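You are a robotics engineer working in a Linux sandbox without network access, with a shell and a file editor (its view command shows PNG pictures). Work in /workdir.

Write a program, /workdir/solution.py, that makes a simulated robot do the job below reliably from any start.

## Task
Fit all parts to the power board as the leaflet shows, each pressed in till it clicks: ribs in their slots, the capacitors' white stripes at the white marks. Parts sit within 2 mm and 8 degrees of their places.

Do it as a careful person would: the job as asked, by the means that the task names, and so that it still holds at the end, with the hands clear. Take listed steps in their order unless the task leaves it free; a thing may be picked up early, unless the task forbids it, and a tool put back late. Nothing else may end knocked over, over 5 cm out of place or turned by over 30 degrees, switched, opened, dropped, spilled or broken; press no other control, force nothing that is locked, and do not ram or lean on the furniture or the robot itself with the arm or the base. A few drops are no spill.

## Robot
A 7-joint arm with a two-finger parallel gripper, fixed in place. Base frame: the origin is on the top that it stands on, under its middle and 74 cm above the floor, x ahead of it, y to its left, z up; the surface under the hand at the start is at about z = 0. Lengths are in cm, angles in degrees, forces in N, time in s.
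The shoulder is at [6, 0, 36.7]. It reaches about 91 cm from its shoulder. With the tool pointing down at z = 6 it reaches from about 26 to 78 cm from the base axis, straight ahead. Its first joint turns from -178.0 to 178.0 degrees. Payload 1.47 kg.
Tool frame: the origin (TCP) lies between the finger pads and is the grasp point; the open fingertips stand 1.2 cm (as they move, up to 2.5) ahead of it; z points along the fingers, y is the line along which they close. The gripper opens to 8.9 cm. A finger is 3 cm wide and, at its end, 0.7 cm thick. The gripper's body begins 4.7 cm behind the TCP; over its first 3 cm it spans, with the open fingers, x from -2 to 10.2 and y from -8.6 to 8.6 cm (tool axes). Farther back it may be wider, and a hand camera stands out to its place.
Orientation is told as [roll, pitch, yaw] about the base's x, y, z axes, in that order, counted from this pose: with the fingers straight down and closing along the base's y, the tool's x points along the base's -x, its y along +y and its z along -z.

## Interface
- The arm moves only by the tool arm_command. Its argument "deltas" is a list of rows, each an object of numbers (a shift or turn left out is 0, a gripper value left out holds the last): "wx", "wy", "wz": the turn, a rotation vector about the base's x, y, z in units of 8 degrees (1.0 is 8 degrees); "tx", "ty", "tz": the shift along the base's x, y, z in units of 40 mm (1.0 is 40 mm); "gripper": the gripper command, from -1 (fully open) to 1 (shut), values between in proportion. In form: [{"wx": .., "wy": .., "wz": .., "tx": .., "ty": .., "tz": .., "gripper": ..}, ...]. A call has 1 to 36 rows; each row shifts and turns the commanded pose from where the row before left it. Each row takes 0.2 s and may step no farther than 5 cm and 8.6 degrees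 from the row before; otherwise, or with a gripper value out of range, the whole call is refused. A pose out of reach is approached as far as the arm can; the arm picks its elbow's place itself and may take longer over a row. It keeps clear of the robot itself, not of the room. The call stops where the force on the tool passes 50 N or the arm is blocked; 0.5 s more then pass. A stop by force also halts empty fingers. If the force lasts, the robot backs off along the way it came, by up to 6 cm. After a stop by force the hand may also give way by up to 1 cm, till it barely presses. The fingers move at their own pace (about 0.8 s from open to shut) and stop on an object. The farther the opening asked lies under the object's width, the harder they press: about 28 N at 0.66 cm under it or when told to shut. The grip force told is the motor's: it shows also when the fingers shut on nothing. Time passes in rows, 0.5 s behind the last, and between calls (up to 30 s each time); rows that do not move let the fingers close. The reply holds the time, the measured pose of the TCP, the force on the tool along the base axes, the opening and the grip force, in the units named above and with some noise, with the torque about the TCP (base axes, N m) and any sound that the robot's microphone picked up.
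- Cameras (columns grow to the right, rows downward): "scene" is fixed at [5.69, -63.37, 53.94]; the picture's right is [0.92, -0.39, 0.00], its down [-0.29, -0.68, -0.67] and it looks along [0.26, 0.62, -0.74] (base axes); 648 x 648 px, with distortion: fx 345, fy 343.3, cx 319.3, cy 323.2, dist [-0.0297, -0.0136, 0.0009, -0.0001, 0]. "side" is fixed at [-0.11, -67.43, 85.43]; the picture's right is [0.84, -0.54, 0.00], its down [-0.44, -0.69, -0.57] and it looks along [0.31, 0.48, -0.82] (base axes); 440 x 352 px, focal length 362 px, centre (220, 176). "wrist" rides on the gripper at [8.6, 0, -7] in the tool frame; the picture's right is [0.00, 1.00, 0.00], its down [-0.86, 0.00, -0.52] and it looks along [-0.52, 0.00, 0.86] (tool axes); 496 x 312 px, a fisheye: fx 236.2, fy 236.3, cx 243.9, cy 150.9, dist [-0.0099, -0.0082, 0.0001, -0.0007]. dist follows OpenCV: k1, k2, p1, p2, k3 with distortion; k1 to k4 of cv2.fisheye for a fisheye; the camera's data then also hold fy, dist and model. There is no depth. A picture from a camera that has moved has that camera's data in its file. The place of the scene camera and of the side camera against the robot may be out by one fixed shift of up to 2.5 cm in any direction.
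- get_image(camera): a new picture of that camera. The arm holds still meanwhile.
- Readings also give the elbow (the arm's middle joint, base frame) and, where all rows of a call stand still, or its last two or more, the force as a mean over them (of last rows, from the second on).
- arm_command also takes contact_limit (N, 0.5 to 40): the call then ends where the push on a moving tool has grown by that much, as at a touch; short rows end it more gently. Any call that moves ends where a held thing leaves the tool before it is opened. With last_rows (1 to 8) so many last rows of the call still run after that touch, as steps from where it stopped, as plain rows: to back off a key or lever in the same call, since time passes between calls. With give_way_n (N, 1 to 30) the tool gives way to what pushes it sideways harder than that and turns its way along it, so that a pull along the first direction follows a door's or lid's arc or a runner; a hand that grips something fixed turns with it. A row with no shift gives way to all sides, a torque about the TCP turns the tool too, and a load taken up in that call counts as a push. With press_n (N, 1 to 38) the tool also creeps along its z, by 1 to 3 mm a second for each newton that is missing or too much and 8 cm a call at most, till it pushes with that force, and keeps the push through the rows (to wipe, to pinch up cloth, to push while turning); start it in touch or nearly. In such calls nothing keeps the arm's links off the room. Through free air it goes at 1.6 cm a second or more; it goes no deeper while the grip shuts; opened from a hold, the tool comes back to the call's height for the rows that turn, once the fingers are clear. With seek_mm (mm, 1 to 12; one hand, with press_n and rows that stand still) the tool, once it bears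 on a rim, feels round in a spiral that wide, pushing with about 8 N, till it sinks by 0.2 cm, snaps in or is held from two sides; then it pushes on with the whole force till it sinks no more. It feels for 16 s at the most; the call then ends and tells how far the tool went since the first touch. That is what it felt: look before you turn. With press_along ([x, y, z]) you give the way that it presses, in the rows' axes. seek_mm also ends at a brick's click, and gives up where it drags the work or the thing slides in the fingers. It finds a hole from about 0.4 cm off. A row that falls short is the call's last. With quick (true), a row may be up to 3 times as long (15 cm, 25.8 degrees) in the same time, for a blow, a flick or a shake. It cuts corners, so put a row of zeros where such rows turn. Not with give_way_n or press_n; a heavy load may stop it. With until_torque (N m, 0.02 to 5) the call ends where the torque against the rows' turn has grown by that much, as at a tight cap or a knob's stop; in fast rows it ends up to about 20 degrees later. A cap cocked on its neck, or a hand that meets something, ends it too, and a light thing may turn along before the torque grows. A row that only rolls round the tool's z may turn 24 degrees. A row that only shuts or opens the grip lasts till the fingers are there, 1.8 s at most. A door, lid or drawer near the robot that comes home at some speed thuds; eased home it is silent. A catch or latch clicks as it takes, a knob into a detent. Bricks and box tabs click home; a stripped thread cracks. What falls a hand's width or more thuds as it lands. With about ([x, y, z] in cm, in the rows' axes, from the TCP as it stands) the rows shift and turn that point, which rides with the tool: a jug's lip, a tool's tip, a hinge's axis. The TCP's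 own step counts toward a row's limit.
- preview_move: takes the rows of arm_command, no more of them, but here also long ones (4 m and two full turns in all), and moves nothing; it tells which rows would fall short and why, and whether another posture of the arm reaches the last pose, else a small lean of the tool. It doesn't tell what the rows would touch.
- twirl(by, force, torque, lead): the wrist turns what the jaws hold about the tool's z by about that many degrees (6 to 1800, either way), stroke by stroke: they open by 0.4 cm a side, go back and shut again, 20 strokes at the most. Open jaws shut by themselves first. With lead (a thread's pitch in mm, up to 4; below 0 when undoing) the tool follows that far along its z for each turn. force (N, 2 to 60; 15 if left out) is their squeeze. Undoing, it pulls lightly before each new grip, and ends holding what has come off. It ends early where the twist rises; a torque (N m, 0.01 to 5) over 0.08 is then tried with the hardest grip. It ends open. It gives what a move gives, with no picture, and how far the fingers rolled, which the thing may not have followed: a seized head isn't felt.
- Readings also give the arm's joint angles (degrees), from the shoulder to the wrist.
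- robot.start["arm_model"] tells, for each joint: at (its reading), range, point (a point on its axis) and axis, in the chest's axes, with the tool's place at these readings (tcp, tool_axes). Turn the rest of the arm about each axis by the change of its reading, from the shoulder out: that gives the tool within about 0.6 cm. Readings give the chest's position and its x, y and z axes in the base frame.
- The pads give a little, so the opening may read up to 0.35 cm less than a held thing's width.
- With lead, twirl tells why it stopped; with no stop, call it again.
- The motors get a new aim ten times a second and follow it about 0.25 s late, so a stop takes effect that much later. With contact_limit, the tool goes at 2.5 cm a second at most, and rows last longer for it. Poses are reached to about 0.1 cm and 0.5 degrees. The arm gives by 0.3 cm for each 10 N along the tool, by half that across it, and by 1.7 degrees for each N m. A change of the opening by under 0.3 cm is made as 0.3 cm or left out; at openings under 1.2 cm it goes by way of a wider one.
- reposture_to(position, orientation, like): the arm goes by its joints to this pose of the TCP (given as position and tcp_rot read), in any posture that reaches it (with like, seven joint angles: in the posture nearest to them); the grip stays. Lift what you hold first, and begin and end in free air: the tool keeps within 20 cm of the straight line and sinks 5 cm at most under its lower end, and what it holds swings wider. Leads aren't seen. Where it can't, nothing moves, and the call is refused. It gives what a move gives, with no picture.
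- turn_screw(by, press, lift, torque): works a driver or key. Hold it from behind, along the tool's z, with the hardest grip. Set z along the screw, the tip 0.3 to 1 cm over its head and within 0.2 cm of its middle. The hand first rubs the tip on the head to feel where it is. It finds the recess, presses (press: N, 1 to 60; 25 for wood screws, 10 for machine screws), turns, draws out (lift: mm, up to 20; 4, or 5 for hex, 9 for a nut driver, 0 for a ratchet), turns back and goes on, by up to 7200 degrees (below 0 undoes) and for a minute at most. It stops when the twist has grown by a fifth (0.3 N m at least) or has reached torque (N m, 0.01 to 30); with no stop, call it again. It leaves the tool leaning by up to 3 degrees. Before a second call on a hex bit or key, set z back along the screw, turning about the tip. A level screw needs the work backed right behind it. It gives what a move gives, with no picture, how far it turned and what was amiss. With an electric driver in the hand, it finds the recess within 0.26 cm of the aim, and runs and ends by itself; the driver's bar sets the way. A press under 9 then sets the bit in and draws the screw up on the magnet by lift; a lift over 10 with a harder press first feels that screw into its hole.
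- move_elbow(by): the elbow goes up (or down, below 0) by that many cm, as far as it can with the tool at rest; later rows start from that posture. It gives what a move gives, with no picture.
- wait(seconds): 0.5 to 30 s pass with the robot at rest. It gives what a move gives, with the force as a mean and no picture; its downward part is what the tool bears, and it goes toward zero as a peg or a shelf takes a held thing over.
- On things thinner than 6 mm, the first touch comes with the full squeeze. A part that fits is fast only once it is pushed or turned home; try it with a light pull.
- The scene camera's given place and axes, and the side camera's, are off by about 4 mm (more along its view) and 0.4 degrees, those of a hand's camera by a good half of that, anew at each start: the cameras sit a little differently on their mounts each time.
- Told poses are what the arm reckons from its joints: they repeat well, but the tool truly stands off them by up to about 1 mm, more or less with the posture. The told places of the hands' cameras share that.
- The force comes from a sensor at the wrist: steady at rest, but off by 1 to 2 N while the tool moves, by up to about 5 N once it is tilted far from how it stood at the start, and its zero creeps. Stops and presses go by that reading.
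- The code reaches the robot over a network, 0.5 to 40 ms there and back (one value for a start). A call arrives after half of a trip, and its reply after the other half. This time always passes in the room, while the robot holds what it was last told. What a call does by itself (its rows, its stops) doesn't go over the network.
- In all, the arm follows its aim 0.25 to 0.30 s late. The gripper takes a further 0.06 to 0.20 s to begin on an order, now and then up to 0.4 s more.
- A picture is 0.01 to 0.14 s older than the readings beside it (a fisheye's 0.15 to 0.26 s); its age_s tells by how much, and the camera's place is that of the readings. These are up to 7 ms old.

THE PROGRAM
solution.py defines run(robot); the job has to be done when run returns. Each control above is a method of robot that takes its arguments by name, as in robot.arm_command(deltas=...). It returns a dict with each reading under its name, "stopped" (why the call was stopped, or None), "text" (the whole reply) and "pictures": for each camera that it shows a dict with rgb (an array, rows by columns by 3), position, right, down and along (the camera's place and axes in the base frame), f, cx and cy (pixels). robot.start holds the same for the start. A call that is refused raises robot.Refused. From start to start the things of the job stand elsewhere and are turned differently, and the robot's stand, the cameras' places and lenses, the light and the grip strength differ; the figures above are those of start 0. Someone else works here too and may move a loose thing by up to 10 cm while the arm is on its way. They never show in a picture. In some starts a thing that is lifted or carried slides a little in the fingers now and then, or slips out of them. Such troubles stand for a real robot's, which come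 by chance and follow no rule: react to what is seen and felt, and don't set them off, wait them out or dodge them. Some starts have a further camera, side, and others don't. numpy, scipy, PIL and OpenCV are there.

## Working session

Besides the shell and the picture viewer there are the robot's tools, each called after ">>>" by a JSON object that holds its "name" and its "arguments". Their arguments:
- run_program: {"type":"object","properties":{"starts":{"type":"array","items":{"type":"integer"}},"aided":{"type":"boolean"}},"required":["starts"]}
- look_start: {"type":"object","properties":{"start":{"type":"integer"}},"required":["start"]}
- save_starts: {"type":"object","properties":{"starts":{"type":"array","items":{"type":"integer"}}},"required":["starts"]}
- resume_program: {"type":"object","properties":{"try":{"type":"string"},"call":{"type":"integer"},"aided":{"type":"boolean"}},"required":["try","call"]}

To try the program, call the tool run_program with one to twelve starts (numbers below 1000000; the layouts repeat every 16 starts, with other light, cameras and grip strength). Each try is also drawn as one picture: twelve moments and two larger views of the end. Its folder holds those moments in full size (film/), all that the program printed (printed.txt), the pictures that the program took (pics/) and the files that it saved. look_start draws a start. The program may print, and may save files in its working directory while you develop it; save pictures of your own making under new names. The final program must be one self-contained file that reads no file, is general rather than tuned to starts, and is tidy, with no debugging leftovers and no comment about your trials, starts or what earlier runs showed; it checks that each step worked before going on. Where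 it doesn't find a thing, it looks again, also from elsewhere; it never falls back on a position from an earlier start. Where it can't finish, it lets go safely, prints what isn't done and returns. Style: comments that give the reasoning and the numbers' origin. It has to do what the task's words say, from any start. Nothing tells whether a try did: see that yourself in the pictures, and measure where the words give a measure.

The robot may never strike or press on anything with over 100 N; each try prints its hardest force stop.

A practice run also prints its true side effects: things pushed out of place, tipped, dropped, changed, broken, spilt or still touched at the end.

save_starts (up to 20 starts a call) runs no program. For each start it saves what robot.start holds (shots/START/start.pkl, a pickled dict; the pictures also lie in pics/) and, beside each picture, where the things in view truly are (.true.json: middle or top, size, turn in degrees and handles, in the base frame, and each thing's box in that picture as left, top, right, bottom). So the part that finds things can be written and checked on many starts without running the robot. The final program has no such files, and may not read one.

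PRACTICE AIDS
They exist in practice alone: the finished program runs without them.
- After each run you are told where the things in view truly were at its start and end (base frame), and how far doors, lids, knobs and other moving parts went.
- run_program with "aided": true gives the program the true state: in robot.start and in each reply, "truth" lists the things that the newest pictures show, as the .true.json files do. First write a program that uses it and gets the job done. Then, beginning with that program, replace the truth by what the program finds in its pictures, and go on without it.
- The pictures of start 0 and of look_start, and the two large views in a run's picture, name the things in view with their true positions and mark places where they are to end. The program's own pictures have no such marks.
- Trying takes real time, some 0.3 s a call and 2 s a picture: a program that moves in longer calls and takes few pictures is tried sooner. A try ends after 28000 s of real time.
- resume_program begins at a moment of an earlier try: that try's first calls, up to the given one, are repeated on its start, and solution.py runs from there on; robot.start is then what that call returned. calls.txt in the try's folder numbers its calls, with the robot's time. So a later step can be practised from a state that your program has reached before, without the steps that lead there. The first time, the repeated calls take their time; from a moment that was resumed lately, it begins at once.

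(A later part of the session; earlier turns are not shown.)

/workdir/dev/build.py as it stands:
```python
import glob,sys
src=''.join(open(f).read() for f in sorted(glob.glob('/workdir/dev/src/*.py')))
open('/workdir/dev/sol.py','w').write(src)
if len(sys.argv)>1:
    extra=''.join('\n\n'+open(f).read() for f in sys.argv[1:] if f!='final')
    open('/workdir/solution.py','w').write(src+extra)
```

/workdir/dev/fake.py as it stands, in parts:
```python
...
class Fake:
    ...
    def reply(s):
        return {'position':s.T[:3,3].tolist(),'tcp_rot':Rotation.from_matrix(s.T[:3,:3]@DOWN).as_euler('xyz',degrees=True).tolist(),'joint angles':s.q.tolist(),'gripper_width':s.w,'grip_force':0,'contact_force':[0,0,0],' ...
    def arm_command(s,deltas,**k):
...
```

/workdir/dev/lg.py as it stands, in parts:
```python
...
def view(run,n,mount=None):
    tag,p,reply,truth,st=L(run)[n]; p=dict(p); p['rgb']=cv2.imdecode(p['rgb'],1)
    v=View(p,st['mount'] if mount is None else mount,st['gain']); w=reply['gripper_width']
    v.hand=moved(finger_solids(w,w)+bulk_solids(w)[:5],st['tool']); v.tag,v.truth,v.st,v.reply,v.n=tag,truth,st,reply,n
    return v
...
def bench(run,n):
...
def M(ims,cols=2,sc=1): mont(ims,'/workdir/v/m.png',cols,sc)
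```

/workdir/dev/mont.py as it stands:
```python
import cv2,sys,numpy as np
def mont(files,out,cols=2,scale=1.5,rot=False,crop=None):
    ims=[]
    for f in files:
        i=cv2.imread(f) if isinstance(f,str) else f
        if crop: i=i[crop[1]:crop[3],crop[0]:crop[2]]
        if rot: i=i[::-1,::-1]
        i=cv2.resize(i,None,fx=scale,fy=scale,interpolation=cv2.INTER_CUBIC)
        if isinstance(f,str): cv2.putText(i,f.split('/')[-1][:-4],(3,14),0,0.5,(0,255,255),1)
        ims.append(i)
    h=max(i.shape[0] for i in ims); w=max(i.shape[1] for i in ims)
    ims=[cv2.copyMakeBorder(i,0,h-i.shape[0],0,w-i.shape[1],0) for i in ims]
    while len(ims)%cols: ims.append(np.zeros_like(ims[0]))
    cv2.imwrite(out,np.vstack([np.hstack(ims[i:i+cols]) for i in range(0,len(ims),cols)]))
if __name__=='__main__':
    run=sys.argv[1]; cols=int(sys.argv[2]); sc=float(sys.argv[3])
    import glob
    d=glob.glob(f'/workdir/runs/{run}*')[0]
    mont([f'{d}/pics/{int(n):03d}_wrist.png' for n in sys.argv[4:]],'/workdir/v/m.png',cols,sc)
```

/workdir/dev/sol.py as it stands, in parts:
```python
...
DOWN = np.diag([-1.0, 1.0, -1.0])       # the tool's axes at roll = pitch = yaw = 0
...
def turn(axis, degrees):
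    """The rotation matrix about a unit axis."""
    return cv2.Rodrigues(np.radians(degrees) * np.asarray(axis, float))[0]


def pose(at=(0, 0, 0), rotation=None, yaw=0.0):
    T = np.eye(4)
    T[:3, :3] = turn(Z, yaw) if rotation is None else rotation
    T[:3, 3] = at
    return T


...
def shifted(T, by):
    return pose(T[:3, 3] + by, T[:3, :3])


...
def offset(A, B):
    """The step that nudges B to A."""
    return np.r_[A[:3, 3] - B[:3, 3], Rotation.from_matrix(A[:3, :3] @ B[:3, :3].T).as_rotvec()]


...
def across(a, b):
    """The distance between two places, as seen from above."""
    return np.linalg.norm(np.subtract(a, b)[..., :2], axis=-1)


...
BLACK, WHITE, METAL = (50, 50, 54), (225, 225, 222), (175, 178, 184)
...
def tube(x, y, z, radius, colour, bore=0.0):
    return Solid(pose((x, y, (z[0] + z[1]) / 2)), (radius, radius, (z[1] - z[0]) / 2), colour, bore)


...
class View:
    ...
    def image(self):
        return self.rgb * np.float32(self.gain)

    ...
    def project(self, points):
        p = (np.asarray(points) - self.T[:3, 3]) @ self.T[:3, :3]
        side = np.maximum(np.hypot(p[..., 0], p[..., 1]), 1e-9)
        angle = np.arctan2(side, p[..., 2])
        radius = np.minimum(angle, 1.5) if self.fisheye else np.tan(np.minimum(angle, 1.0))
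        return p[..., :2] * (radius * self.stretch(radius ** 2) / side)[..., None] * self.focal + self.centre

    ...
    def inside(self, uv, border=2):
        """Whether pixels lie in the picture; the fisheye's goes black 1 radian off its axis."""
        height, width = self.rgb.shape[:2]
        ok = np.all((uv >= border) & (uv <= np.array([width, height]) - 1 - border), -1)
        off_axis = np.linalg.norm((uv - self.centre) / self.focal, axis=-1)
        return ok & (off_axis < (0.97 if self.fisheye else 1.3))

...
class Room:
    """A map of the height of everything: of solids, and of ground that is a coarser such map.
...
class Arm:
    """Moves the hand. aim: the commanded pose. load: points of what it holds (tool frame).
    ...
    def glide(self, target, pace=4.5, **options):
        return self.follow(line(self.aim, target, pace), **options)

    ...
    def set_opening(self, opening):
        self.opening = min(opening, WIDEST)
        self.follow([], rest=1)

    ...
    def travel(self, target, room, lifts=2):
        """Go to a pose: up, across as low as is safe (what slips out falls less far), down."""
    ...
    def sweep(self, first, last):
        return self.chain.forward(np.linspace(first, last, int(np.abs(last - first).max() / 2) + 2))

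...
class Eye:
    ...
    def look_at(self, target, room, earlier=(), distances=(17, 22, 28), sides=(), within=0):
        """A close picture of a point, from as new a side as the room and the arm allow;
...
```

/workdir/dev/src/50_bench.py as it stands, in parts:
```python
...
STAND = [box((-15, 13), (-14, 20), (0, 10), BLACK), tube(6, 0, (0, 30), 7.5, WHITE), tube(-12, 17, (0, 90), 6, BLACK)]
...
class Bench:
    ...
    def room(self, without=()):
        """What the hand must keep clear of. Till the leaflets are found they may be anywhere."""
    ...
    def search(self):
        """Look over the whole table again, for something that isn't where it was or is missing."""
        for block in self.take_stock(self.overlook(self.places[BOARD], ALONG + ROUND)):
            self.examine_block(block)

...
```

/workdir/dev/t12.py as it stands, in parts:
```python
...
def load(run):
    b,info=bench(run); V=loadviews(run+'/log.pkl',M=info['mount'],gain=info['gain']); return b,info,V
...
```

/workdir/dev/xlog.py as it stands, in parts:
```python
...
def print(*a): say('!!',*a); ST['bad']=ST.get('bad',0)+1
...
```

```bash
cd /workdir/dev; cat fake.py; cat t_util.py | head -40; awk '$2>515 && $2<545' ../runs/017_start28/calls.txt | head -20; cat > t78.py <<'E'
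from lg import *
for run,n in (('017_start29',216),('017_start29',220),('017_start28',62),('017_start28',63)):
    v=view(run,n); print(run,n,v.st['joints'],v.st['tool'][:3,3],v.st['tool'][:3,2],v.reply['tcp_rot'],v.reply['elbow'])
M([view('017_start29',n).image.clip(0,255).astype(np.uint8)[...,::-1] for n in (213,214,216,220)],2,1.2)
E
python3 t78.py
```

```text
from t_util import *
class Fake:
    class Refused(Exception): pass
    def __init__(s,n=0,q=None):
        s.start=pickle.load(open('/workdir/shots/%d/start.pkl'%n,'rb')); s.c=Chain(s.start); s.q=np.array(s.start['joint angles'] if q is None else q,float)
        s.T=s.c.forward(s.q[None])[0][0]; s.w=8.88; s.t=0; s.start={**s.start,**s.reply()}; s.calls=[]
    def reply(s):
        return {'position':s.T[:3,3].tolist(),'tcp_rot':Rotation.from_matrix(s.T[:3,:3]@DOWN).as_euler('xyz',degrees=True).tolist(),'joint angles':s.q.tolist(),'gripper_width':s.w,'grip_force':0,'contact_force':[0,0,0],'text':'','stopped':None,'time_s':s.t}
    def arm_command(s,deltas,**k):
        for r in deltas:
            st=np.array([r.get(x,0) for x in('tx','ty','tz','wx','wy','wz')])*np.repeat([4,np.radians(8)],3)
            s.T=nudged(s.T,st); s.w=8.88*(1-r['gripper'])/2; s.t+=.2
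            if st.any():
                q=s.c.postures(s.T,1.)
                if len(q): s.q=q[np.sum((q-s.q)**2,1).argmin()]
                else: print('fake: unreachable row')
        s.t+=.5; s.calls.append('rows%d'%len(deltas)); return s.reply()
    def reposture_to(s,position,orientation,like):
        s.t+=.75+np.abs(s.q-like).max()/50; s.q=np.array(like); s.T=s.c.forward(s.q[None])[0][0]; s.calls.append('swing'); return s.reply()
def bench(run,q=None):
    info=pickle.load(open('/workdir/runs/%s/info.pkl'%run,'rb')); r=Fake(0,q); a=Arm(r); e=Eye(a); b=Bench(a,e)
    e.gain,e.mount=info['gain'],info['mount']
    b.places={f:info['places'][f.name] for f in(BOARD,RING_BLOCK,CARD_BLOCK) if f.name in info['places']}
    b.leaflets=[Solid(T,s.half,s.colour) for T,s in zip(info['leaflets'],LEAFLET*2)]; b.wall=[Solid(info['wall'],(110,4,45),WHITE)]
    return b,info
import sys; sys.path.insert(0,'/workdir/dev')
from sol import *
import sol, pickle, time
from mont import mont
np.set_printoptions(suppress=True,precision=3,linewidth=200)
def he(x): return pose(x[:3],Rotation.from_rotvec(np.array(x[3:6])*.01).as_matrix())
def show(m,T,sc=3):
    m.compare(T); d,f=m.render(m.model,T); p=m.paint(f)
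    e=np.clip(128+2*(m.image-p)*m.visible[...,None],0,255)
    o=np.hstack([m.image,p*(0.6+.4*m.visible[...,None]),e]).clip(0,255).astype(np.uint8)[...,::-1]
    return cv2.resize(o,None,fx=sc*m.step,fy=sc*m.step,interpolation=cv2.INTER_CUBIC)
def desc(T): return '%s rot %s'%(np.round(T[:3,3],2),np.round(Rotation.from_matrix(T[:3,:3]).as_euler('xyz',degrees=True),1))
def resid(m,model,T):
    m.model=model
    d,f=m.render(model,T); p=m.paint(f)
    return ((m.image-p)*m.visible[...,None])
def fitp(make,p,ms,Ts,its=5,h=.04,verbose=True,hp=False):
    """make(**p)->Model ; ms matches ; Ts pose per match (fixed)"""
    keys=list(p); p=dict(p)
    for it in range(its):
        mod=make(**p)
        for m,T in zip(ms,Ts): m.model=mod; m.compare(T)
        def R(q):
            mod=make(**q); r=[resid(m,mod,T) for m,T in zip(ms,Ts)]
            if hp: r=[e-blur(e,3) for e in r]
            return np.concatenate([e.reshape(-1,3) for e in r])
        r=R(p); w=np.repeat(1/(1+np.sum(r**2,1)/(3*30.**2)),3); cost=np.mean(np.log1p(np.sum(r**2,1)/(3*30.**2)))
        J=np.stack([(R({**p,k:p[k]+h})-R({**p,k:p[k]-h})).ravel()/(2*h) for k in keys],1)
        H=(J.T*w)@J; s=-np.linalg.solve(H+np.eye(len(keys))*1e5,(J.T*w)@r.ravel())*1.5
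        s=s.clip(-.15,.15)
        for k,v in zip(keys,s): p[k]+=v
    if verbose: print('%.4f'%cost,{k:round(float(v),3) for k,v in p.items()},'last step %.3f'%np.abs(s).max())
    return p
CAMT=pose((8.6,0,-7),np.array([[0,1,0],[-.8568,0,-.5156],[-.5156,0,.8568]]).T)
def openfingers(v):
    return moved([box(1.6,(s*4.3,s*5.9),(-3,1.4),BLACK) for s in(-1,1)],v.told@inverse(CAMT))
def views15(tag):
    L=pickle.load(open('/workdir/runs/003_start15/log.pkl','rb')); M=he(np.load('/workdir/dev/he15.npy'))
    V=[View(l[1],M,.85) for l in L if l[0] in tag]
    for v in V: v.hand=openfingers(v)
318 515.8 s arm_command
319 517.0 s arm_command
320 518.2 s arm_command
321 519.3 s arm_command
322 520.5 s arm_command
323 521.7 s arm_command
324 523.7 s arm_command
325 525.1 s arm_command
326 527.0 s reposture_to
327 528.0 s arm_command
328 528.0 s get_image
329 530.1 s reposture_to
330 531.4 s reposture_to
331 532.7 s reposture_to
332 534.1 s arm_command
333 534.1 s get_image
334 536.4 s arm_command
335 538.1 s reposture_to
336 540.2 s arm_command
337 542.0 s reposture_to
017_start29 216 [  34.3   55.   -72.   148.2 -133.   -56.8  110.5] [16.9  -7.99 11.51] [-0.485  0.124 -0.866] [0.1, -30.0, 165.5] [29.39, 9.89, 52.21]
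017_start29 220 [ 72.5  85.2 -77.4 151.5  58.2  99.9 115.2] [17.   -7.92 11.08] [-0.687  0.178 -0.705] [0.1, 45.2, -14.4] [19.71, 26.4, 38.01]
017_start28 62 [ 52.9  24.8  -9.  120.9  33.3  30.   96.4] [42.59 38.51 13.75] [-0.044  0.253 -0.966] [-0.1, -14.9, 100.2] [16.89, 13.09, 61.09]
017_start28 63 [-56.9  59.5  83.3 153.2 -68.2  70.2  46.8] [26.31 15.27  9.86] [-0.199 -0.171 -0.965] [0.2, -15.2, -140.1] [24.31, -18.6, 51.01]
```

View /workdir/v/m.png

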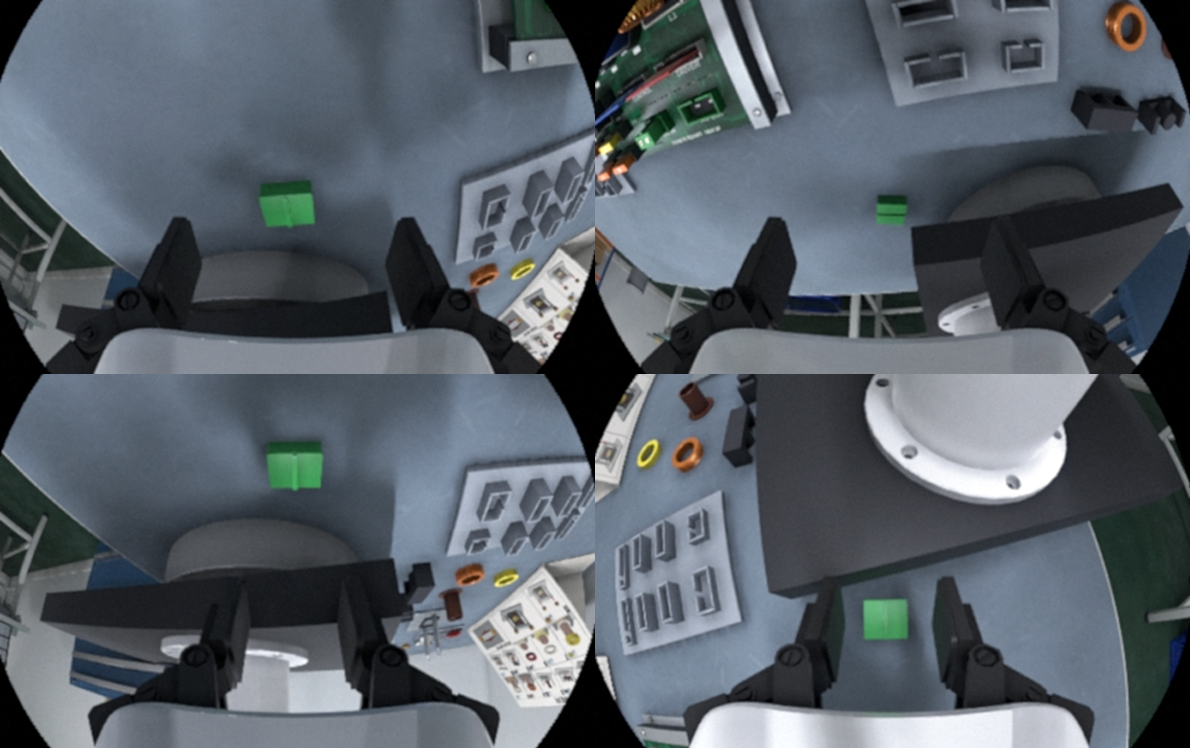

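```bash
cd /workdir/dev; cat > xp1.py <<'E'
def rows_to(A,*Ts):
    out=[]
    for T in Ts:
        s=offset(T,A)/np.repeat([4,np.radians(8)],3); out.append(dict(zip(("tx","ty","tz","wx","wy","wz"),map(float,s)))); A=T
    return out
def run(robot):
    arm=Arm(robot); room=Room(STAND+[tube(6,0,(0,12),95,WHITE)])
    def R(yaw,l): return turn(Z,yaw)@turn(Y,l)@DOWN
    arm.travel(pose((32,-8,25),R(0,0)),room); print(arm.joints)
    for at,r in (((17,-8,3),R(0,0)),((17,-8,3),R(-14,45)),((17,-8,3),R(-14,65)),((22,-8,3),R(0,0)),((26,-8,3),R(0,0)),((17,-8,3),R(166,-45))):
        o=robot.preview_move(deltas=rows_to(arm.aim,pose((32,-8,15),r),pose((at[0]+8,-8,5),r),pose(at,r)))
        print(at,{k:v for k,v in o.items() if k not in('pictures',)})
E
python3 build.py xp1.py
```

```text
(no output)
```

>>> {"name": "run_program", "arguments": {"starts": [29], "aided": true}}

```text
start 29: the program ran to its end; ended at 6 s after 9 calls; force stops 0; side effects: none; picture: runs/018_start29/film.png
truly, at the start (base frame, cm): capacitor middle [61.0, -32.1, 3.4], turned -162.0 degrees; capacitor middle [63.0, -44.3, 1.5], turned -101.0 degrees; capacitor middle [50.8, -39.5, 1.5], turned -132.0 degrees; capacitor middle [61.3, -25.9, 3.4], turned 148.0 degrees; ring choke middle [71.0, -36.3, 0.9], turned -88.0 degrees; relay middle [71.6, -9.0, 1.3], turned 11.0 degrees; relay middle [76.4, -16.0, 1.3], turned 108.0 degrees; control card middle [5.2, -36.4, 3.2], turned -175.0 degrees; driver card middle [11.6, -35.9, 3.2], turned -175.0 degrees; orange fuse middle [11.2, -31.5, 2.6], turned -175.0 degrees; orange fuse middle [4.5, -28.0, 2.6], turned -175.0 degrees; yellow fuse middle [4.8, -32.0, 2.6], turned -175.0 degrees; orange fuse middle [10.8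, -27.5, 2.6], turned -175.0 degrees; short terminal block middle [32.0, -14.5, 0.8], turned 42.0 degrees; long terminal block middle [16.1, -7.9, 0.8], turned -103.0 degrees; kitting block middle [57.1, -25.7, 1.3], turned 178.0 degrees
truly, at the end (base frame, cm): capacitor middle [61.0, -32.1, 3.4], turned -162.0 degrees; capacitor middle [63.0, -44.3, 1.5], turned -101.0 degrees; capacitor middle [50.8, -39.5, 1.5], turned -132.0 degrees; capacitor middle [61.3, -25.9, 3.4], turned 148.0 degrees; ring choke middle [71.0, -36.3, 0.9], turned -88.0 degrees; relay middle [71.6, -9.0, 1.3], turned 11.0 degrees; relay middle [76.4, -16.0, 1.3], turned 108.0 degrees; control card middle [5.2, -36.4, 3.2], turned -175.0 degrees; driver card middle [11.6, -35.9, 3.2], turned -175.0 degrees; orange fuse middle [11.2, -31.5, 2.6], turned -175.0 degrees; orange fuse middle [4.5, -28.0, 2.6], turned -175.0 degrees; yellow fuse middle [4.8, -32.0, 2.6], turned -175.0 degrees; orange fuse middle [10.8, -27.5, 2.6], turned -175.0 degrees; short terminal block middle [32.0, -14.5, 0.8], turned 42.0 degrees; long terminal block middle [16.1, -7.9, 0.8], turned -103.0 degrees; kitting block middle [57.1, -25.7, 1.3], turned 178.0 degrees
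[0.0, 1.5]}, {'name': 'long terminal block', 'centre': [16.1, -7.9, 0.8], 'size': [3.3, 1.5, 3.0], 'yaw': -103.0, 'tilt': 90, 'foot_top_z': [0.0, 1.5]}, {'name': 'kitting block', 'centre': [57.1, -25.7, 1.3], 'size': [13.2, 18.4, 2.6], 'yaw': 178.0, 'tilt': 0, 'foot_top_z': [0.0, 2.6]}]}
(17, -8, 3) {'stopped': None, 'text': 'every row is in reach', 'every row is in reach': '', 'truth': [{'name': 'capacitor', 'centre': [61.0, -32.1, 3.4], 'size': [3.0, 3.0, 5.0], 'yaw': -162.0, 'tilt': 0, 'foot_top_z': [0.9, 5.9]}, {'name': 'capacitor', 'centre': [63.0, -44.3, 1.5], 'size': [3.0, 3.0, 5.0], 'yaw': -101.0, 'tilt': 90, 'foot_top_z': [0.0, 3.0]}, {'name': 'capacitor', 'centre': [50.8, -39.5, 1.5], 'size': [3.0, 3.0, 5.0], 'yaw': -132.0, 'tilt': 90, 'foot_top_z': [0.0, 3.0]}, {'name': 'capacitor', 'centre': [61.3, -25.9, 3.4], 'size': [3.0, 3.0, 5.0], 'yaw': 148.0, 'tilt': 0, 'foot_top_z': [0.9, 5.9]}, {'name': 'ring choke', 'centre': [71.0, -36.3, 0.9], 'size': [3.8, 2.0, 4.8], 'yaw': -88.0, 'tilt': 93, 'foot_top_z': [-0.2, 2.1]}, {'name': 'relay', 'centre': [71.6, -9.0, 1.3], 'size': [2.8, 2.6, 3.8], 'yaw': 11.0, 'tilt': 90, 'foot_top_z': [0.0, 2.6]}, {'name': 'relay', 'centre': [76.4, -16.0, 1.3], 'size': [2.8, 2.6, 3.8], 'yaw': 108.0, 'tilt': 90, 'foot_top_z': [0.0, 2.6]}, {'name': 'control card', 'centre': [5.2, -36.4, 3.2], 'size': [5.2, 0.9, 4.6], 'yaw': -175.0, 'tilt': 0, 'foot_top_z': [0.9, 5.5]}, {'name': 'driver card', 'centre': [11.6, -35.9, 3.2], 'size': [5.2, 0.9, 4.6], 'yaw': -175.0, 'tilt': 0, 'foot_top_z': [0.9, 5.5]}, {'name': 'orange fuse', 'centre': [11.2, -31.5, 2.6], 'size': [2.9, 0.8, 3.4], 'yaw': -175.0, 'tilt': 2, 'foot_top_z': [0.9, 4.3]}, {'name': 'orange fuse', 'centre': [4.5, -28.0, 2.6], 'size': [2.9, 0.8, 3.4], 'yaw': -175.0, 'tilt': 2, 'foot_top_z':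 [0.9, 4.3]}, {'name': 'yellow fuse', 'centre': [4.8, -32.0, 2.6], 'size': [2.9, 0.8, 3.4], 'yaw': -175.0, 'tilt': 2, 'foot_top_z': [0.9, 4.3]}, {'name': 'orange fuse', 'centre': [10.8, -27.5, 2.6], 'size': [2.9, 0.8, 3.4], 'yaw': -175.0, 'tilt': 2, 'foot_top_z': [0.9, 4.3]}, {'name': 'short terminal block', 'centre': [32.0, -14.5, 0.8], 'size': [2.2, 1.5, 3.0], 'yaw': 42.0, 'tilt': 90, 'foot_top_z': [0.0, 1.5]}, {'name': 'long terminal block', 'centre': [16.1, -7.9, 0.8], 'size': [3.3, 1.5, 3.0], 'yaw': -103.0, 'tilt': 90, 'foot_top_z': [0.0, 1.5]}, {'name': 'kitting block', 'centre': [57.1, -25.7, 1.3], 'size': [13.2, 18.4, 2.6], 'yaw': 178.0, 'tilt': 0, 'foot_top_z': [0.0, 2.6]}]}
```

```bash
cd /workdir/runs; sed -E "s/'truth': .*//" 018_start29/printed.txt | cut -c1-520
```

```text
[ 78.2 -35.  -73.8 137.6 140.6 -60.   30.1]
(17, -8, 3) {'stopped': None, 'text': "would fall short: row 3 (row 3: the arm would meet the robot's body; short by 4.0 cm and 0.0 degrees; no clear posture reaches the last pose from here; it does with the tool turned by [0.0, 15.0, 0.0] degrees about the base axes)", 'would fall short': "row 3 (row 3: the arm would meet the robot's body; short by 4.0 cm and 0.0 degrees; no clear posture reaches the last pose from here; it does with the tool turned by [0.0, 15.0, 0.0] degrees about the base axes)", 
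(17, -8, 3) {'stopped': None, 'text': 'every row is in reach', 'every row is in reach': '', 
(17, -8, 3) {'stopped': None, 'text': 'every row is in reach', 'every row is in reach': '', 
(22, -8, 3) {'stopped': None, 'text': "would fall short: row 3 (row 3: the arm would meet the robot's body; short by 1.7 cm and 0.0 degrees; no clear posture reaches the last pose from here; it does with the tool turned by [-11.0, 11.0, 0.0] degrees about the base axes)", 'would fall short': "row 3 (row 3: the arm would meet the robot's body; short by 1.7 cm and 0.0 degrees; no clear posture reaches the last pose from here; it does with the tool turned by [-11.0, 11.0, 0.0] degrees about the base axes)", 
(26, -8, 3) {'stopped': None, 'text': 'every row is in reach', 'every row is in reach': '', 
(17, -8, 3) {'stopped': None, 'text': 'every row is in reach', 'every row is in reach': '', 
```

```bash
cd /workdir/dev; cat > xp1.py <<'E'
import re
def rows_to(A,*Ts,g=0):
    out=[]
    for T in Ts:
        s=offset(T,A)/np.repeat([4,np.radians(8)],3); out.append(dict(zip(("tx","ty","tz","wx","wy","wz"),map(float,s)),gripper=g)); A=T
    return out
def run(robot):
    f=open('out.txt','w')
    arm=Arm(robot); room=Room(STAND+[tube(6,0,(0,12),95,WHITE)])
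    def R(yaw,l,sp=0): return turn(Z,yaw)@turn(Y,l)@turn(Z,sp)@DOWN
    for az,base in ((0,(0,-6)),(0,(0,3)),(0,(0,12)),(-45,(8,-8)),(-90,(8,0)),(-90,(-4,0)),(45,(8,12)),(90,(6,0))):
        d=turn(Z,az)@X; b=np.array([*base,0.])
        for l in (60,40):
            r=R(az,l); S=pose(b+38*d+22*Z,r)
            try: arm.travel(S,room)
            except Trouble as t: print(az,base,l,t,file=f); continue
            out=[]
            for z in (2,4,6,8,10,12,14,17):
                o=robot.preview_move(deltas=rows_to(arm.aim,pose(b+34*d+z*Z,r),pose(b+5*d+z*Z,r)))['text']
                m=re.search(r'row (\d): ([^;]*); short by ([\d.]+) cm',o)
                out.append('%d:%s'%(z,'ok' if not m else '%.1f%s'%(5+float(m[3]),'' if 'body' in m[2] and m[1]=='2' else '('+m[1]+m[2][-12:]+')')))
            print(az,base,l,' '.join(out),file=f,flush=True)
E
python3 build.py xp1.py; cat > t78.py <<'E'
from lg import *
ims=[]
for n in (213,214,215,217,220,224):
    v=view('017_start29',n); im=v.image.clip(0,255).astype(np.uint8)[...,::-1].copy()
    for z,c in ((10,(0,0,255)),(7.5,(0,255,255))):
        P=np.array([(-15,-14),(13,-14),(13,20),(-15,20)])
        for a,b in zip(P,np.roll(P,1,0)):
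            for p in np.linspace(a,b,40):
                uv=v.project(np.r_[p,z])
                if v.inside(uv): cv2.circle(im,tuple(uv.astype(int)),1,c,-1)
    ims.append(im)
M(ims,3,1)
E
python3 t78.py
```

```text
(no output)
```

>>> {"name": "run_program", "arguments": {"starts": [29], "aided": true}}

```text
start 29: the program ran to its end; ended at 46 s after 144 calls; force stops 0; side effects: none; picture: runs/019_start29/film.png
truly, at the start (base frame, cm): capacitor middle [61.0, -32.1, 3.4], turned -162.0 degrees; capacitor middle [63.0, -44.3, 1.5], turned -101.0 degrees; capacitor middle [50.8, -39.5, 1.5], turned -132.0 degrees; capacitor middle [61.3, -25.9, 3.4], turned 148.0 degrees; ring choke middle [71.0, -36.3, 0.9], turned -88.0 degrees; relay middle [71.6, -9.0, 1.3], turned 11.0 degrees; relay middle [76.4, -16.0, 1.3], turned 108.0 degrees; control card middle [5.2, -36.4, 3.2], turned -175.0 degrees; driver card middle [11.6, -35.9, 3.2], turned -175.0 degrees; orange fuse middle [11.2, -31.5, 2.6], turned -175.0 degrees; orange fuse middle [4.5, -28.0, 2.6], turned -175.0 degrees; yellow fuse middle [4.8, -32.0, 2.6], turned -175.0 degrees; orange fuse middle [10.8, -27.5, 2.6], turned -175.0 degrees; short terminal block middle [32.0, -14.5, 0.8], turned 42.0 degrees; long terminal block middle [16.1, -7.9, 0.8], turned -103.0 degrees; kitting block middle [57.1, -25.7, 1.3], turned 178.0 degrees
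truly, at the end (base frame, cm): capacitor middle [61.0, -32.1, 3.4], turned -162.0 degrees; capacitor middle [63.0, -44.3, 1.5], turned -101.0 degrees; capacitor middle [50.8, -39.5, 1.5], turned -132.0 degrees; capacitor middle [61.3, -25.9, 3.4], turned 148.0 degrees; ring choke middle [71.0, -36.3, 0.9], turned -88.0 degrees; relay middle [71.6, -9.0, 1.3], turned 11.0 degrees; relay middle [76.4, -16.0, 1.3], turned 108.0 degrees; control card middle [5.2, -36.4, 3.2], turned -175.0 degrees; driver card middle [11.6, -35.9, 3.2], turned -175.0 degrees; orange fuse middle [11.2, -31.5, 2.6], turned -175.0 degrees; orange fuse middle [4.5, -28.0, 2.6], turned -175.0 degrees; yellow fuse middle [4.8, -32.0, 2.6], turned -175.0 degrees; orange fuse middle [10.8, -27.5, 2.6], turned -175.0 degrees; short terminal block middle [32.0, -14.5, 0.8], turned 42.0 degrees; long terminal block middle [16.1, -7.9, 0.8], turned -103.0 degrees
```

```bash
cat /workdir/runs/019_start29/out.txt
```

```text
0 (0, -6) 60 2:13.0 4:13.2 6:15.6 8:15.7 10:15.7 12:16.2 14:16.2 17:14.8
0 (0, -6) 40 2:15.7 4:15.3 6:15.3 8:15.9 10:15.9 12:16.3 14:16.3 17:15.3
0 (0, 3) 60 2:13.5 4:13.2 6:15.6 8:15.7 10:15.6 12:16.2 14:16.0 17:14.7
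0 (0, 3) 40 2:17.4 4:17.1 6:16.2 8:15.8 10:16.1 12:16.2 14:16.2 17:15.9
0 (0, 12) 60 2:11.2 4:12.1 6:15.6 8:15.9 10:15.4 12:14.4 14:10.9 17:7.3
0 (0, 12) 40 2:13.2 4:13.6 6:15.3 8:15.9 10:15.9 12:13.8 14:12.1 17:15.9
-45 (8, -8) 60 2:ok 4:ok 6:5.5 8:5.6 10:ok 12:ok 14:ok 17:ok
-45 (8, -8) 40 2:6.8 4:6.8 6:5.5 8:5.8 10:5.8 12:ok 14:ok 17:ok
-90 (8, 0) 60 2:12.7 4:12.9 6:14.8 8:15.0 10:14.7 12:13.4 14:8.3 17:7.1
-90 (8, 0) 40 2:12.2 4:13.0 6:14.4 8:15.1 10:15.1 12:12.9 14:9.0 17:9.5
-90 (-4, 0) 60 2:13.2 4:13.3 6:14.8 8:15.0 10:14.7 12:13.4 14:8.0 17:6.7
-90 (-4, 0) 40 2:12.7 4:13.5 6:14.4 8:15.1 10:15.1 12:13.0 14:8.2 17:7.1
45 (8, 12) 60 out of reach
45 (8, 12) 40 2:10.1 4:10.1 6:10.6 8:11.2 10:11.2 12:9.2 14:ok 17:ok
90 (6, 0) 60 2:19.0 4:19.9 6:23.4 8:23.6 10:23.3 12:22.1 14:8.5 17:7.1
90 (6, 0) 40 2:20.9 4:21.3 6:23.0 8:23.7 10:23.7 12:21.5 14:9.4 17:9.7
```

View /workdir/v/m.png

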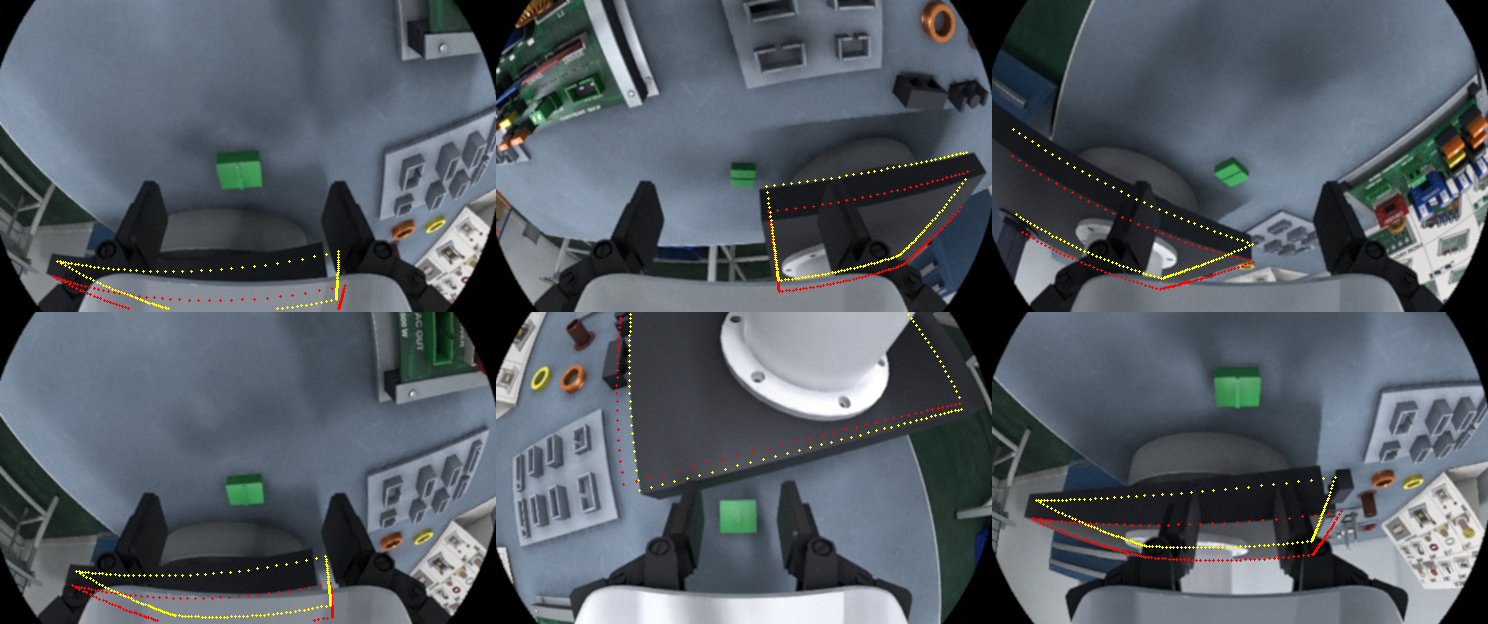

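```bash
cd /workdir/dev; cat > t79.py <<'E'
from lg import *
run='017_start28'; b=bench(run,63); a=b.arm; v=view(run,63); room=b.room()
print([ (view(run,n).st['joints'],view(run,n).st['tool'][:3,3]) for n in (63,64)])
sw=Arm.swing
def swing(s,q,depth=0):
    t,j=s.sweep(s.joints,q); print('swing',depth,s.joints.round(),q.round()); print(t[::6,:3,3].round(0).tolist()); return sw(s,q,depth)
Arm.swing=swing
b.eye.snap=lambda:None
place=[x.place for x in b.blobs if x.hue=='copper' and across(x.place,(26,15,0))<3][0]
b.eye.look_at(place,room,[v],within=44); print(a.robot.calls)
E
python3 t79.py; grep -A1 "STOP the force" ../runs/017_start28/log.txt | cut -c1-60; ls ../runs/017_start28/film; grep -m1 SURVEY ../runs/017_start28/log.txt | cut -c1-400
```

```text
[(array([-56.9,  59.5,  83.3, 153.2, -68.2,  70.2,  46.8]), array([26.31, 15.27,  9.86])), (array([  80.6,   26.2,  -55.8,  153.3, -117.8,  -25. ,  -32.3]), array([24.08, 15.04,  7.28]))]
swing 0 [-49.  17.  90. 130. -17.  67.  12.] [ 107.   34.  -86.  127. -139.  -59.   17.]
[[36.0, 22.0, 24.0], [40.0, 23.0, 22.0], [43.0, 24.0, 20.0], [46.0, 25.0, 18.0], [48.0, 27.0, 16.0], [49.0, 28.0, 15.0], [49.0, 30.0, 14.0], [48.0, 31.0, 12.0], [47.0, 32.0, 12.0], [45.0, 32.0, 11.0], [42.0, 32.0, 12.0], [40.0, 30.0, 12.0], [37.0, 29.0, 14.0], [35.0, 26.0, 16.0], [33.0, 24.0, 20.0]]
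swing 1 [-49.  17.  90. 130. -17.  67.  12.] [ 29.  25.   2. 128. -78.   4.  14.]
[[36.0, 22.0, 24.0], [40.0, 23.0, 22.0], [43.0, 24.0, 20.0], [46.0, 25.0, 18.0], [48.0, 27.0, 16.0], [49.0, 28.0, 15.0], [49.0, 30.0, 14.0], [48.0, 31.0, 13.0]]
swing 1 [ 29.  25.   2. 128. -78.   4.  14.] [ 107.   34.  -86.  127. -139.  -59.   17.]
[[48.0, 32.0, 12.0], [46.0, 32.0, 12.0], [44.0, 32.0, 11.0], [41.0, 31.0, 12.0], [39.0, 30.0, 13.0], [36.0, 28.0, 15.0], [34.0, 25.0, 18.0], [32.0, 23.0, 21.0]]
['rows8', 'swing', 'swing', 'rows10']
 538    STOP the force on the tool passed its limit at 80 N 
 538 !! No view from there: the force on the tool passed its
00_0s.png
01_45s.png
02_112s.png
03_156s.png
04_221s.png
05_309s.png
06_477s.png
07_660s.png
08_857s.png
09_1003s.png
10_1181s.png
11_1316s.png
  77 SURVEY #15 mount [ 0.07  0.16 -0.97][ 0.2 -0.1 -0.1] ['[39.09 34.07 -0.01][-0.  -0.  -0.2]', '[15.32 32.78 -0.  ][0. 0. 0.]', '[61.94 25.95 -0.  ][0.  0.  4.1]'] leaf ['[46.18 61.44 13.25][0.  0.  0.5]', '[104.63  61.93  13.25][ 0.   0.  -1.1]'] ['lon', 'sho', 'dri', 'yel', 'ora', 'ora', 'ora', 'con', 'cap', 'cap'] real 152
```

```bash
cd /workdir/dev; cat > xp1.py <<'E'
def run(robot):
    f=open('out.txt','w')
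    print(robot.start['text'][:900],file=f)
    for c in ('scene','wrist'): cv2.imwrite('x_%s.png'%c,robot.get_image(camera=c)['pictures'][c]['rgb'][...,::-1])
    st=dict(pickle_start); st.update({k:v for k,v in robot.start.items() if k!='arm_model'}); robot.start.update(st)
    arm=Arm(robot); room=Room(STAND+[tube(6,0,(0,12),95,WHITE)])
    arm.glide(shifted(arm.aim,12*Z)); R=turn(Y,45)@DOWN
    arm.travel(pose((30,-6,18),R),room); arm.set_opening(4); arm.glide(pose((15,-6,18),R))
    arm.glide(pose((15,-6,6),R),rest=1); print(arm.tool[:3,3],arm.stopped,file=f)
    o=robot.arm_command(deltas=[{'tz':-.2}]); print(o['text'][:700],file=f)
    o=robot.arm_command(deltas=[{'tz':.5}]); print(o['position'],o['stopped'],file=f)
    o=robot.arm_command(deltas=[{'tz':1}]*2); print(o['position'],o['stopped'],file=f)
import pickle
pickle_start={'arm_model':pickle.load(open('/workdir/shots/0/start.pkl','rb'))['arm_model']}
E
python3 build.py xp1.py
```

```text
(no output)
```

>>> {"name": "resume_program", "arguments": {"try": "017_start28", "call": 335, "aided": true}}

```text
start 28: the program ran to its end; ended at 557 s after 13 calls; force stops 1, the hardest at 96 N; side effects: none; picture: runs/020_start28/film.png
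truly, at the start (base frame, cm): capacitor middle [15.1, 56.3, 1.5], turned 73.0 degrees; capacitor middle [23.6, 45.2, 1.5], turned 41.0 degrees; capacitor middle [22.8, 37.6, 2.1], turned 49.0 degrees; capacitor middle [14.1, 30.2, 3.4], turned -20.0 degrees; ring choke middle [25.8, 14.8, 0.9], turned -171.0 degrees; relay middle [34.4, 21.2, 1.3], turned -179.0 degrees; relay middle [23.9, 31.2, 1.7], turned -21.0 degrees; control card middle [64.6, 32.5, 3.2], turned 4.0 degrees; driver card middle [58.2, 32.1, 3.2], turned 4.0 degrees; orange fuse middle [58.5, 27.6, 2.6], turned 4.0 degrees; orange fuse middle [65.2, 24.1, 2.6], turned 4.0 degrees; yellow fuse middle [64.9, 28.1, 2.6], turned 4.0 degrees; orange fuse middle [58.8, 23.6, 2.6], turned 4.0 degrees; short terminal block middle [57.0, 15.6, 1.4], turned 175.0 degrees; long terminal block middle [72.8, 27.0, 0.8], turned 105.0 degrees; kitting block middle [15.2, 32.8, 1.3], turned 0.0 degrees
truly, at the end (base frame, cm): capacitor middle [33.9, 38.8, 5.3], turned -5.0 degrees; capacitor middle [42.4, 38.9, 4.9], turned -1.0 degrees; capacitor middle [38.2, 38.8, 4.9], turned 5.0 degrees; capacitor middle [29.8, 38.9, 4.9], turned -1.0 degrees; ring choke middle [25.8, 14.8, 0.9], turned -171.0 degrees; relay middle [34.4, 21.2, 1.3], turned -179.0 degrees; relay middle [23.9, 31.2, 1.7], turned -21.0 degrees; control card middle [64.6, 32.5, 3.2], turned 4.0 degrees; driver card middle [58.2, 32.1, 3.2], turned 4.0 degrees; orange fuse middle [58.5, 27.6, 2.6], turned 4.0 degrees; orange fuse middle [65.2, 24.1, 2.6], turned 4.0 degrees; yellow fuse middle [64.9, 28.1, 2.6], turned 4.0 degrees; orange fuse middle [58.8, 23.6, 2.6], turned 4.0 degrees; short terminal block middle [57.0, 15.6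, 1.4], turned 175.0 degrees; long terminal block middle [72.8, 27.0, 0.8], turned 105.0 degrees; kitting block middle [15.2, 32.8, 1.3], turned 0.0 degrees
```

```bash
cd /workdir/runs; cat 020_start28/out.txt; ls 020_start28; cd ../dev; python3 -c "
from lg import *
M([cv2.imread('/workdir/runs/020_start28/x_scene.png'),cv2.resize(cv2.imread('/workdir/runs/020_start28/x_wrist.png'),(1030,648))[:,190:838]],2,1)"
```

```text
time_s: 539.2
position: [36.23, 28.73, 5.84]
tcp_rot: [5.0, -9.9, -121.8]
contact_force: [-0.6, 0.1, 2.9]
ft_torque: [0.09, 0.04, 0.03]
gripper_width: 8.97
grip_force: 0.9
joint angles: [-13.5, 51.8, 59.8, 125.7, -66.3, 58.0, 33.1]
elbow: [31.02, -1.3, 52.8]
chest position: [-0.01, 0.0, 36.68]
chest axes: [[1.0, 0.0, 0.0], [0.0, 1.0, 0.0], [0.0, 0.0, 1.0]]
stops so far: 1, the hardest at 96 N
stopped: the force on the tool passed its limit at 96 N (the readings are from after the stop); the commanded pose is now the measured one
[14.99 -5.98 17.6 ] None
time_s: 555.3
position: [14.98, -5.98, 17.61]
tcp_rot: [0.0, 45.0, -0.2]
contact_force: [-0.4, 0.1, 0.2]
ft_torque: [-0.02, -0.06, 0.01]
gripper_width: 4.03
grip_force: 0.0
joint angles: [103.5, 33.6, -109.4, 163.9, 16.3, 75.6, 146.9]
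elbow: [7.4, 15.51, 62.09]
out of reach, approached as far as the arm can: row 1 (row 1: the arm would meet the robot's body; short by 0.8 cm and 0.0 degrees)
joints allow a turn about the tool's z of: [0.0, -30.0]
chest position: [-0.01, 0.0, 36.68]
chest axes: [[1.0, 0.0, 0.0], [0.0, 1.0, 0.0], [0.0, 0.0, 1.0]]
stops so far: 1, the hardest at 96 N
[15.0, -5.97, 19.63] None
[15.01, -5.97, 19.99] None
calls.txt
film
film.png
out.txt
pics
printed.txt
solution.py
x_scene.png
x_wrist.png
```

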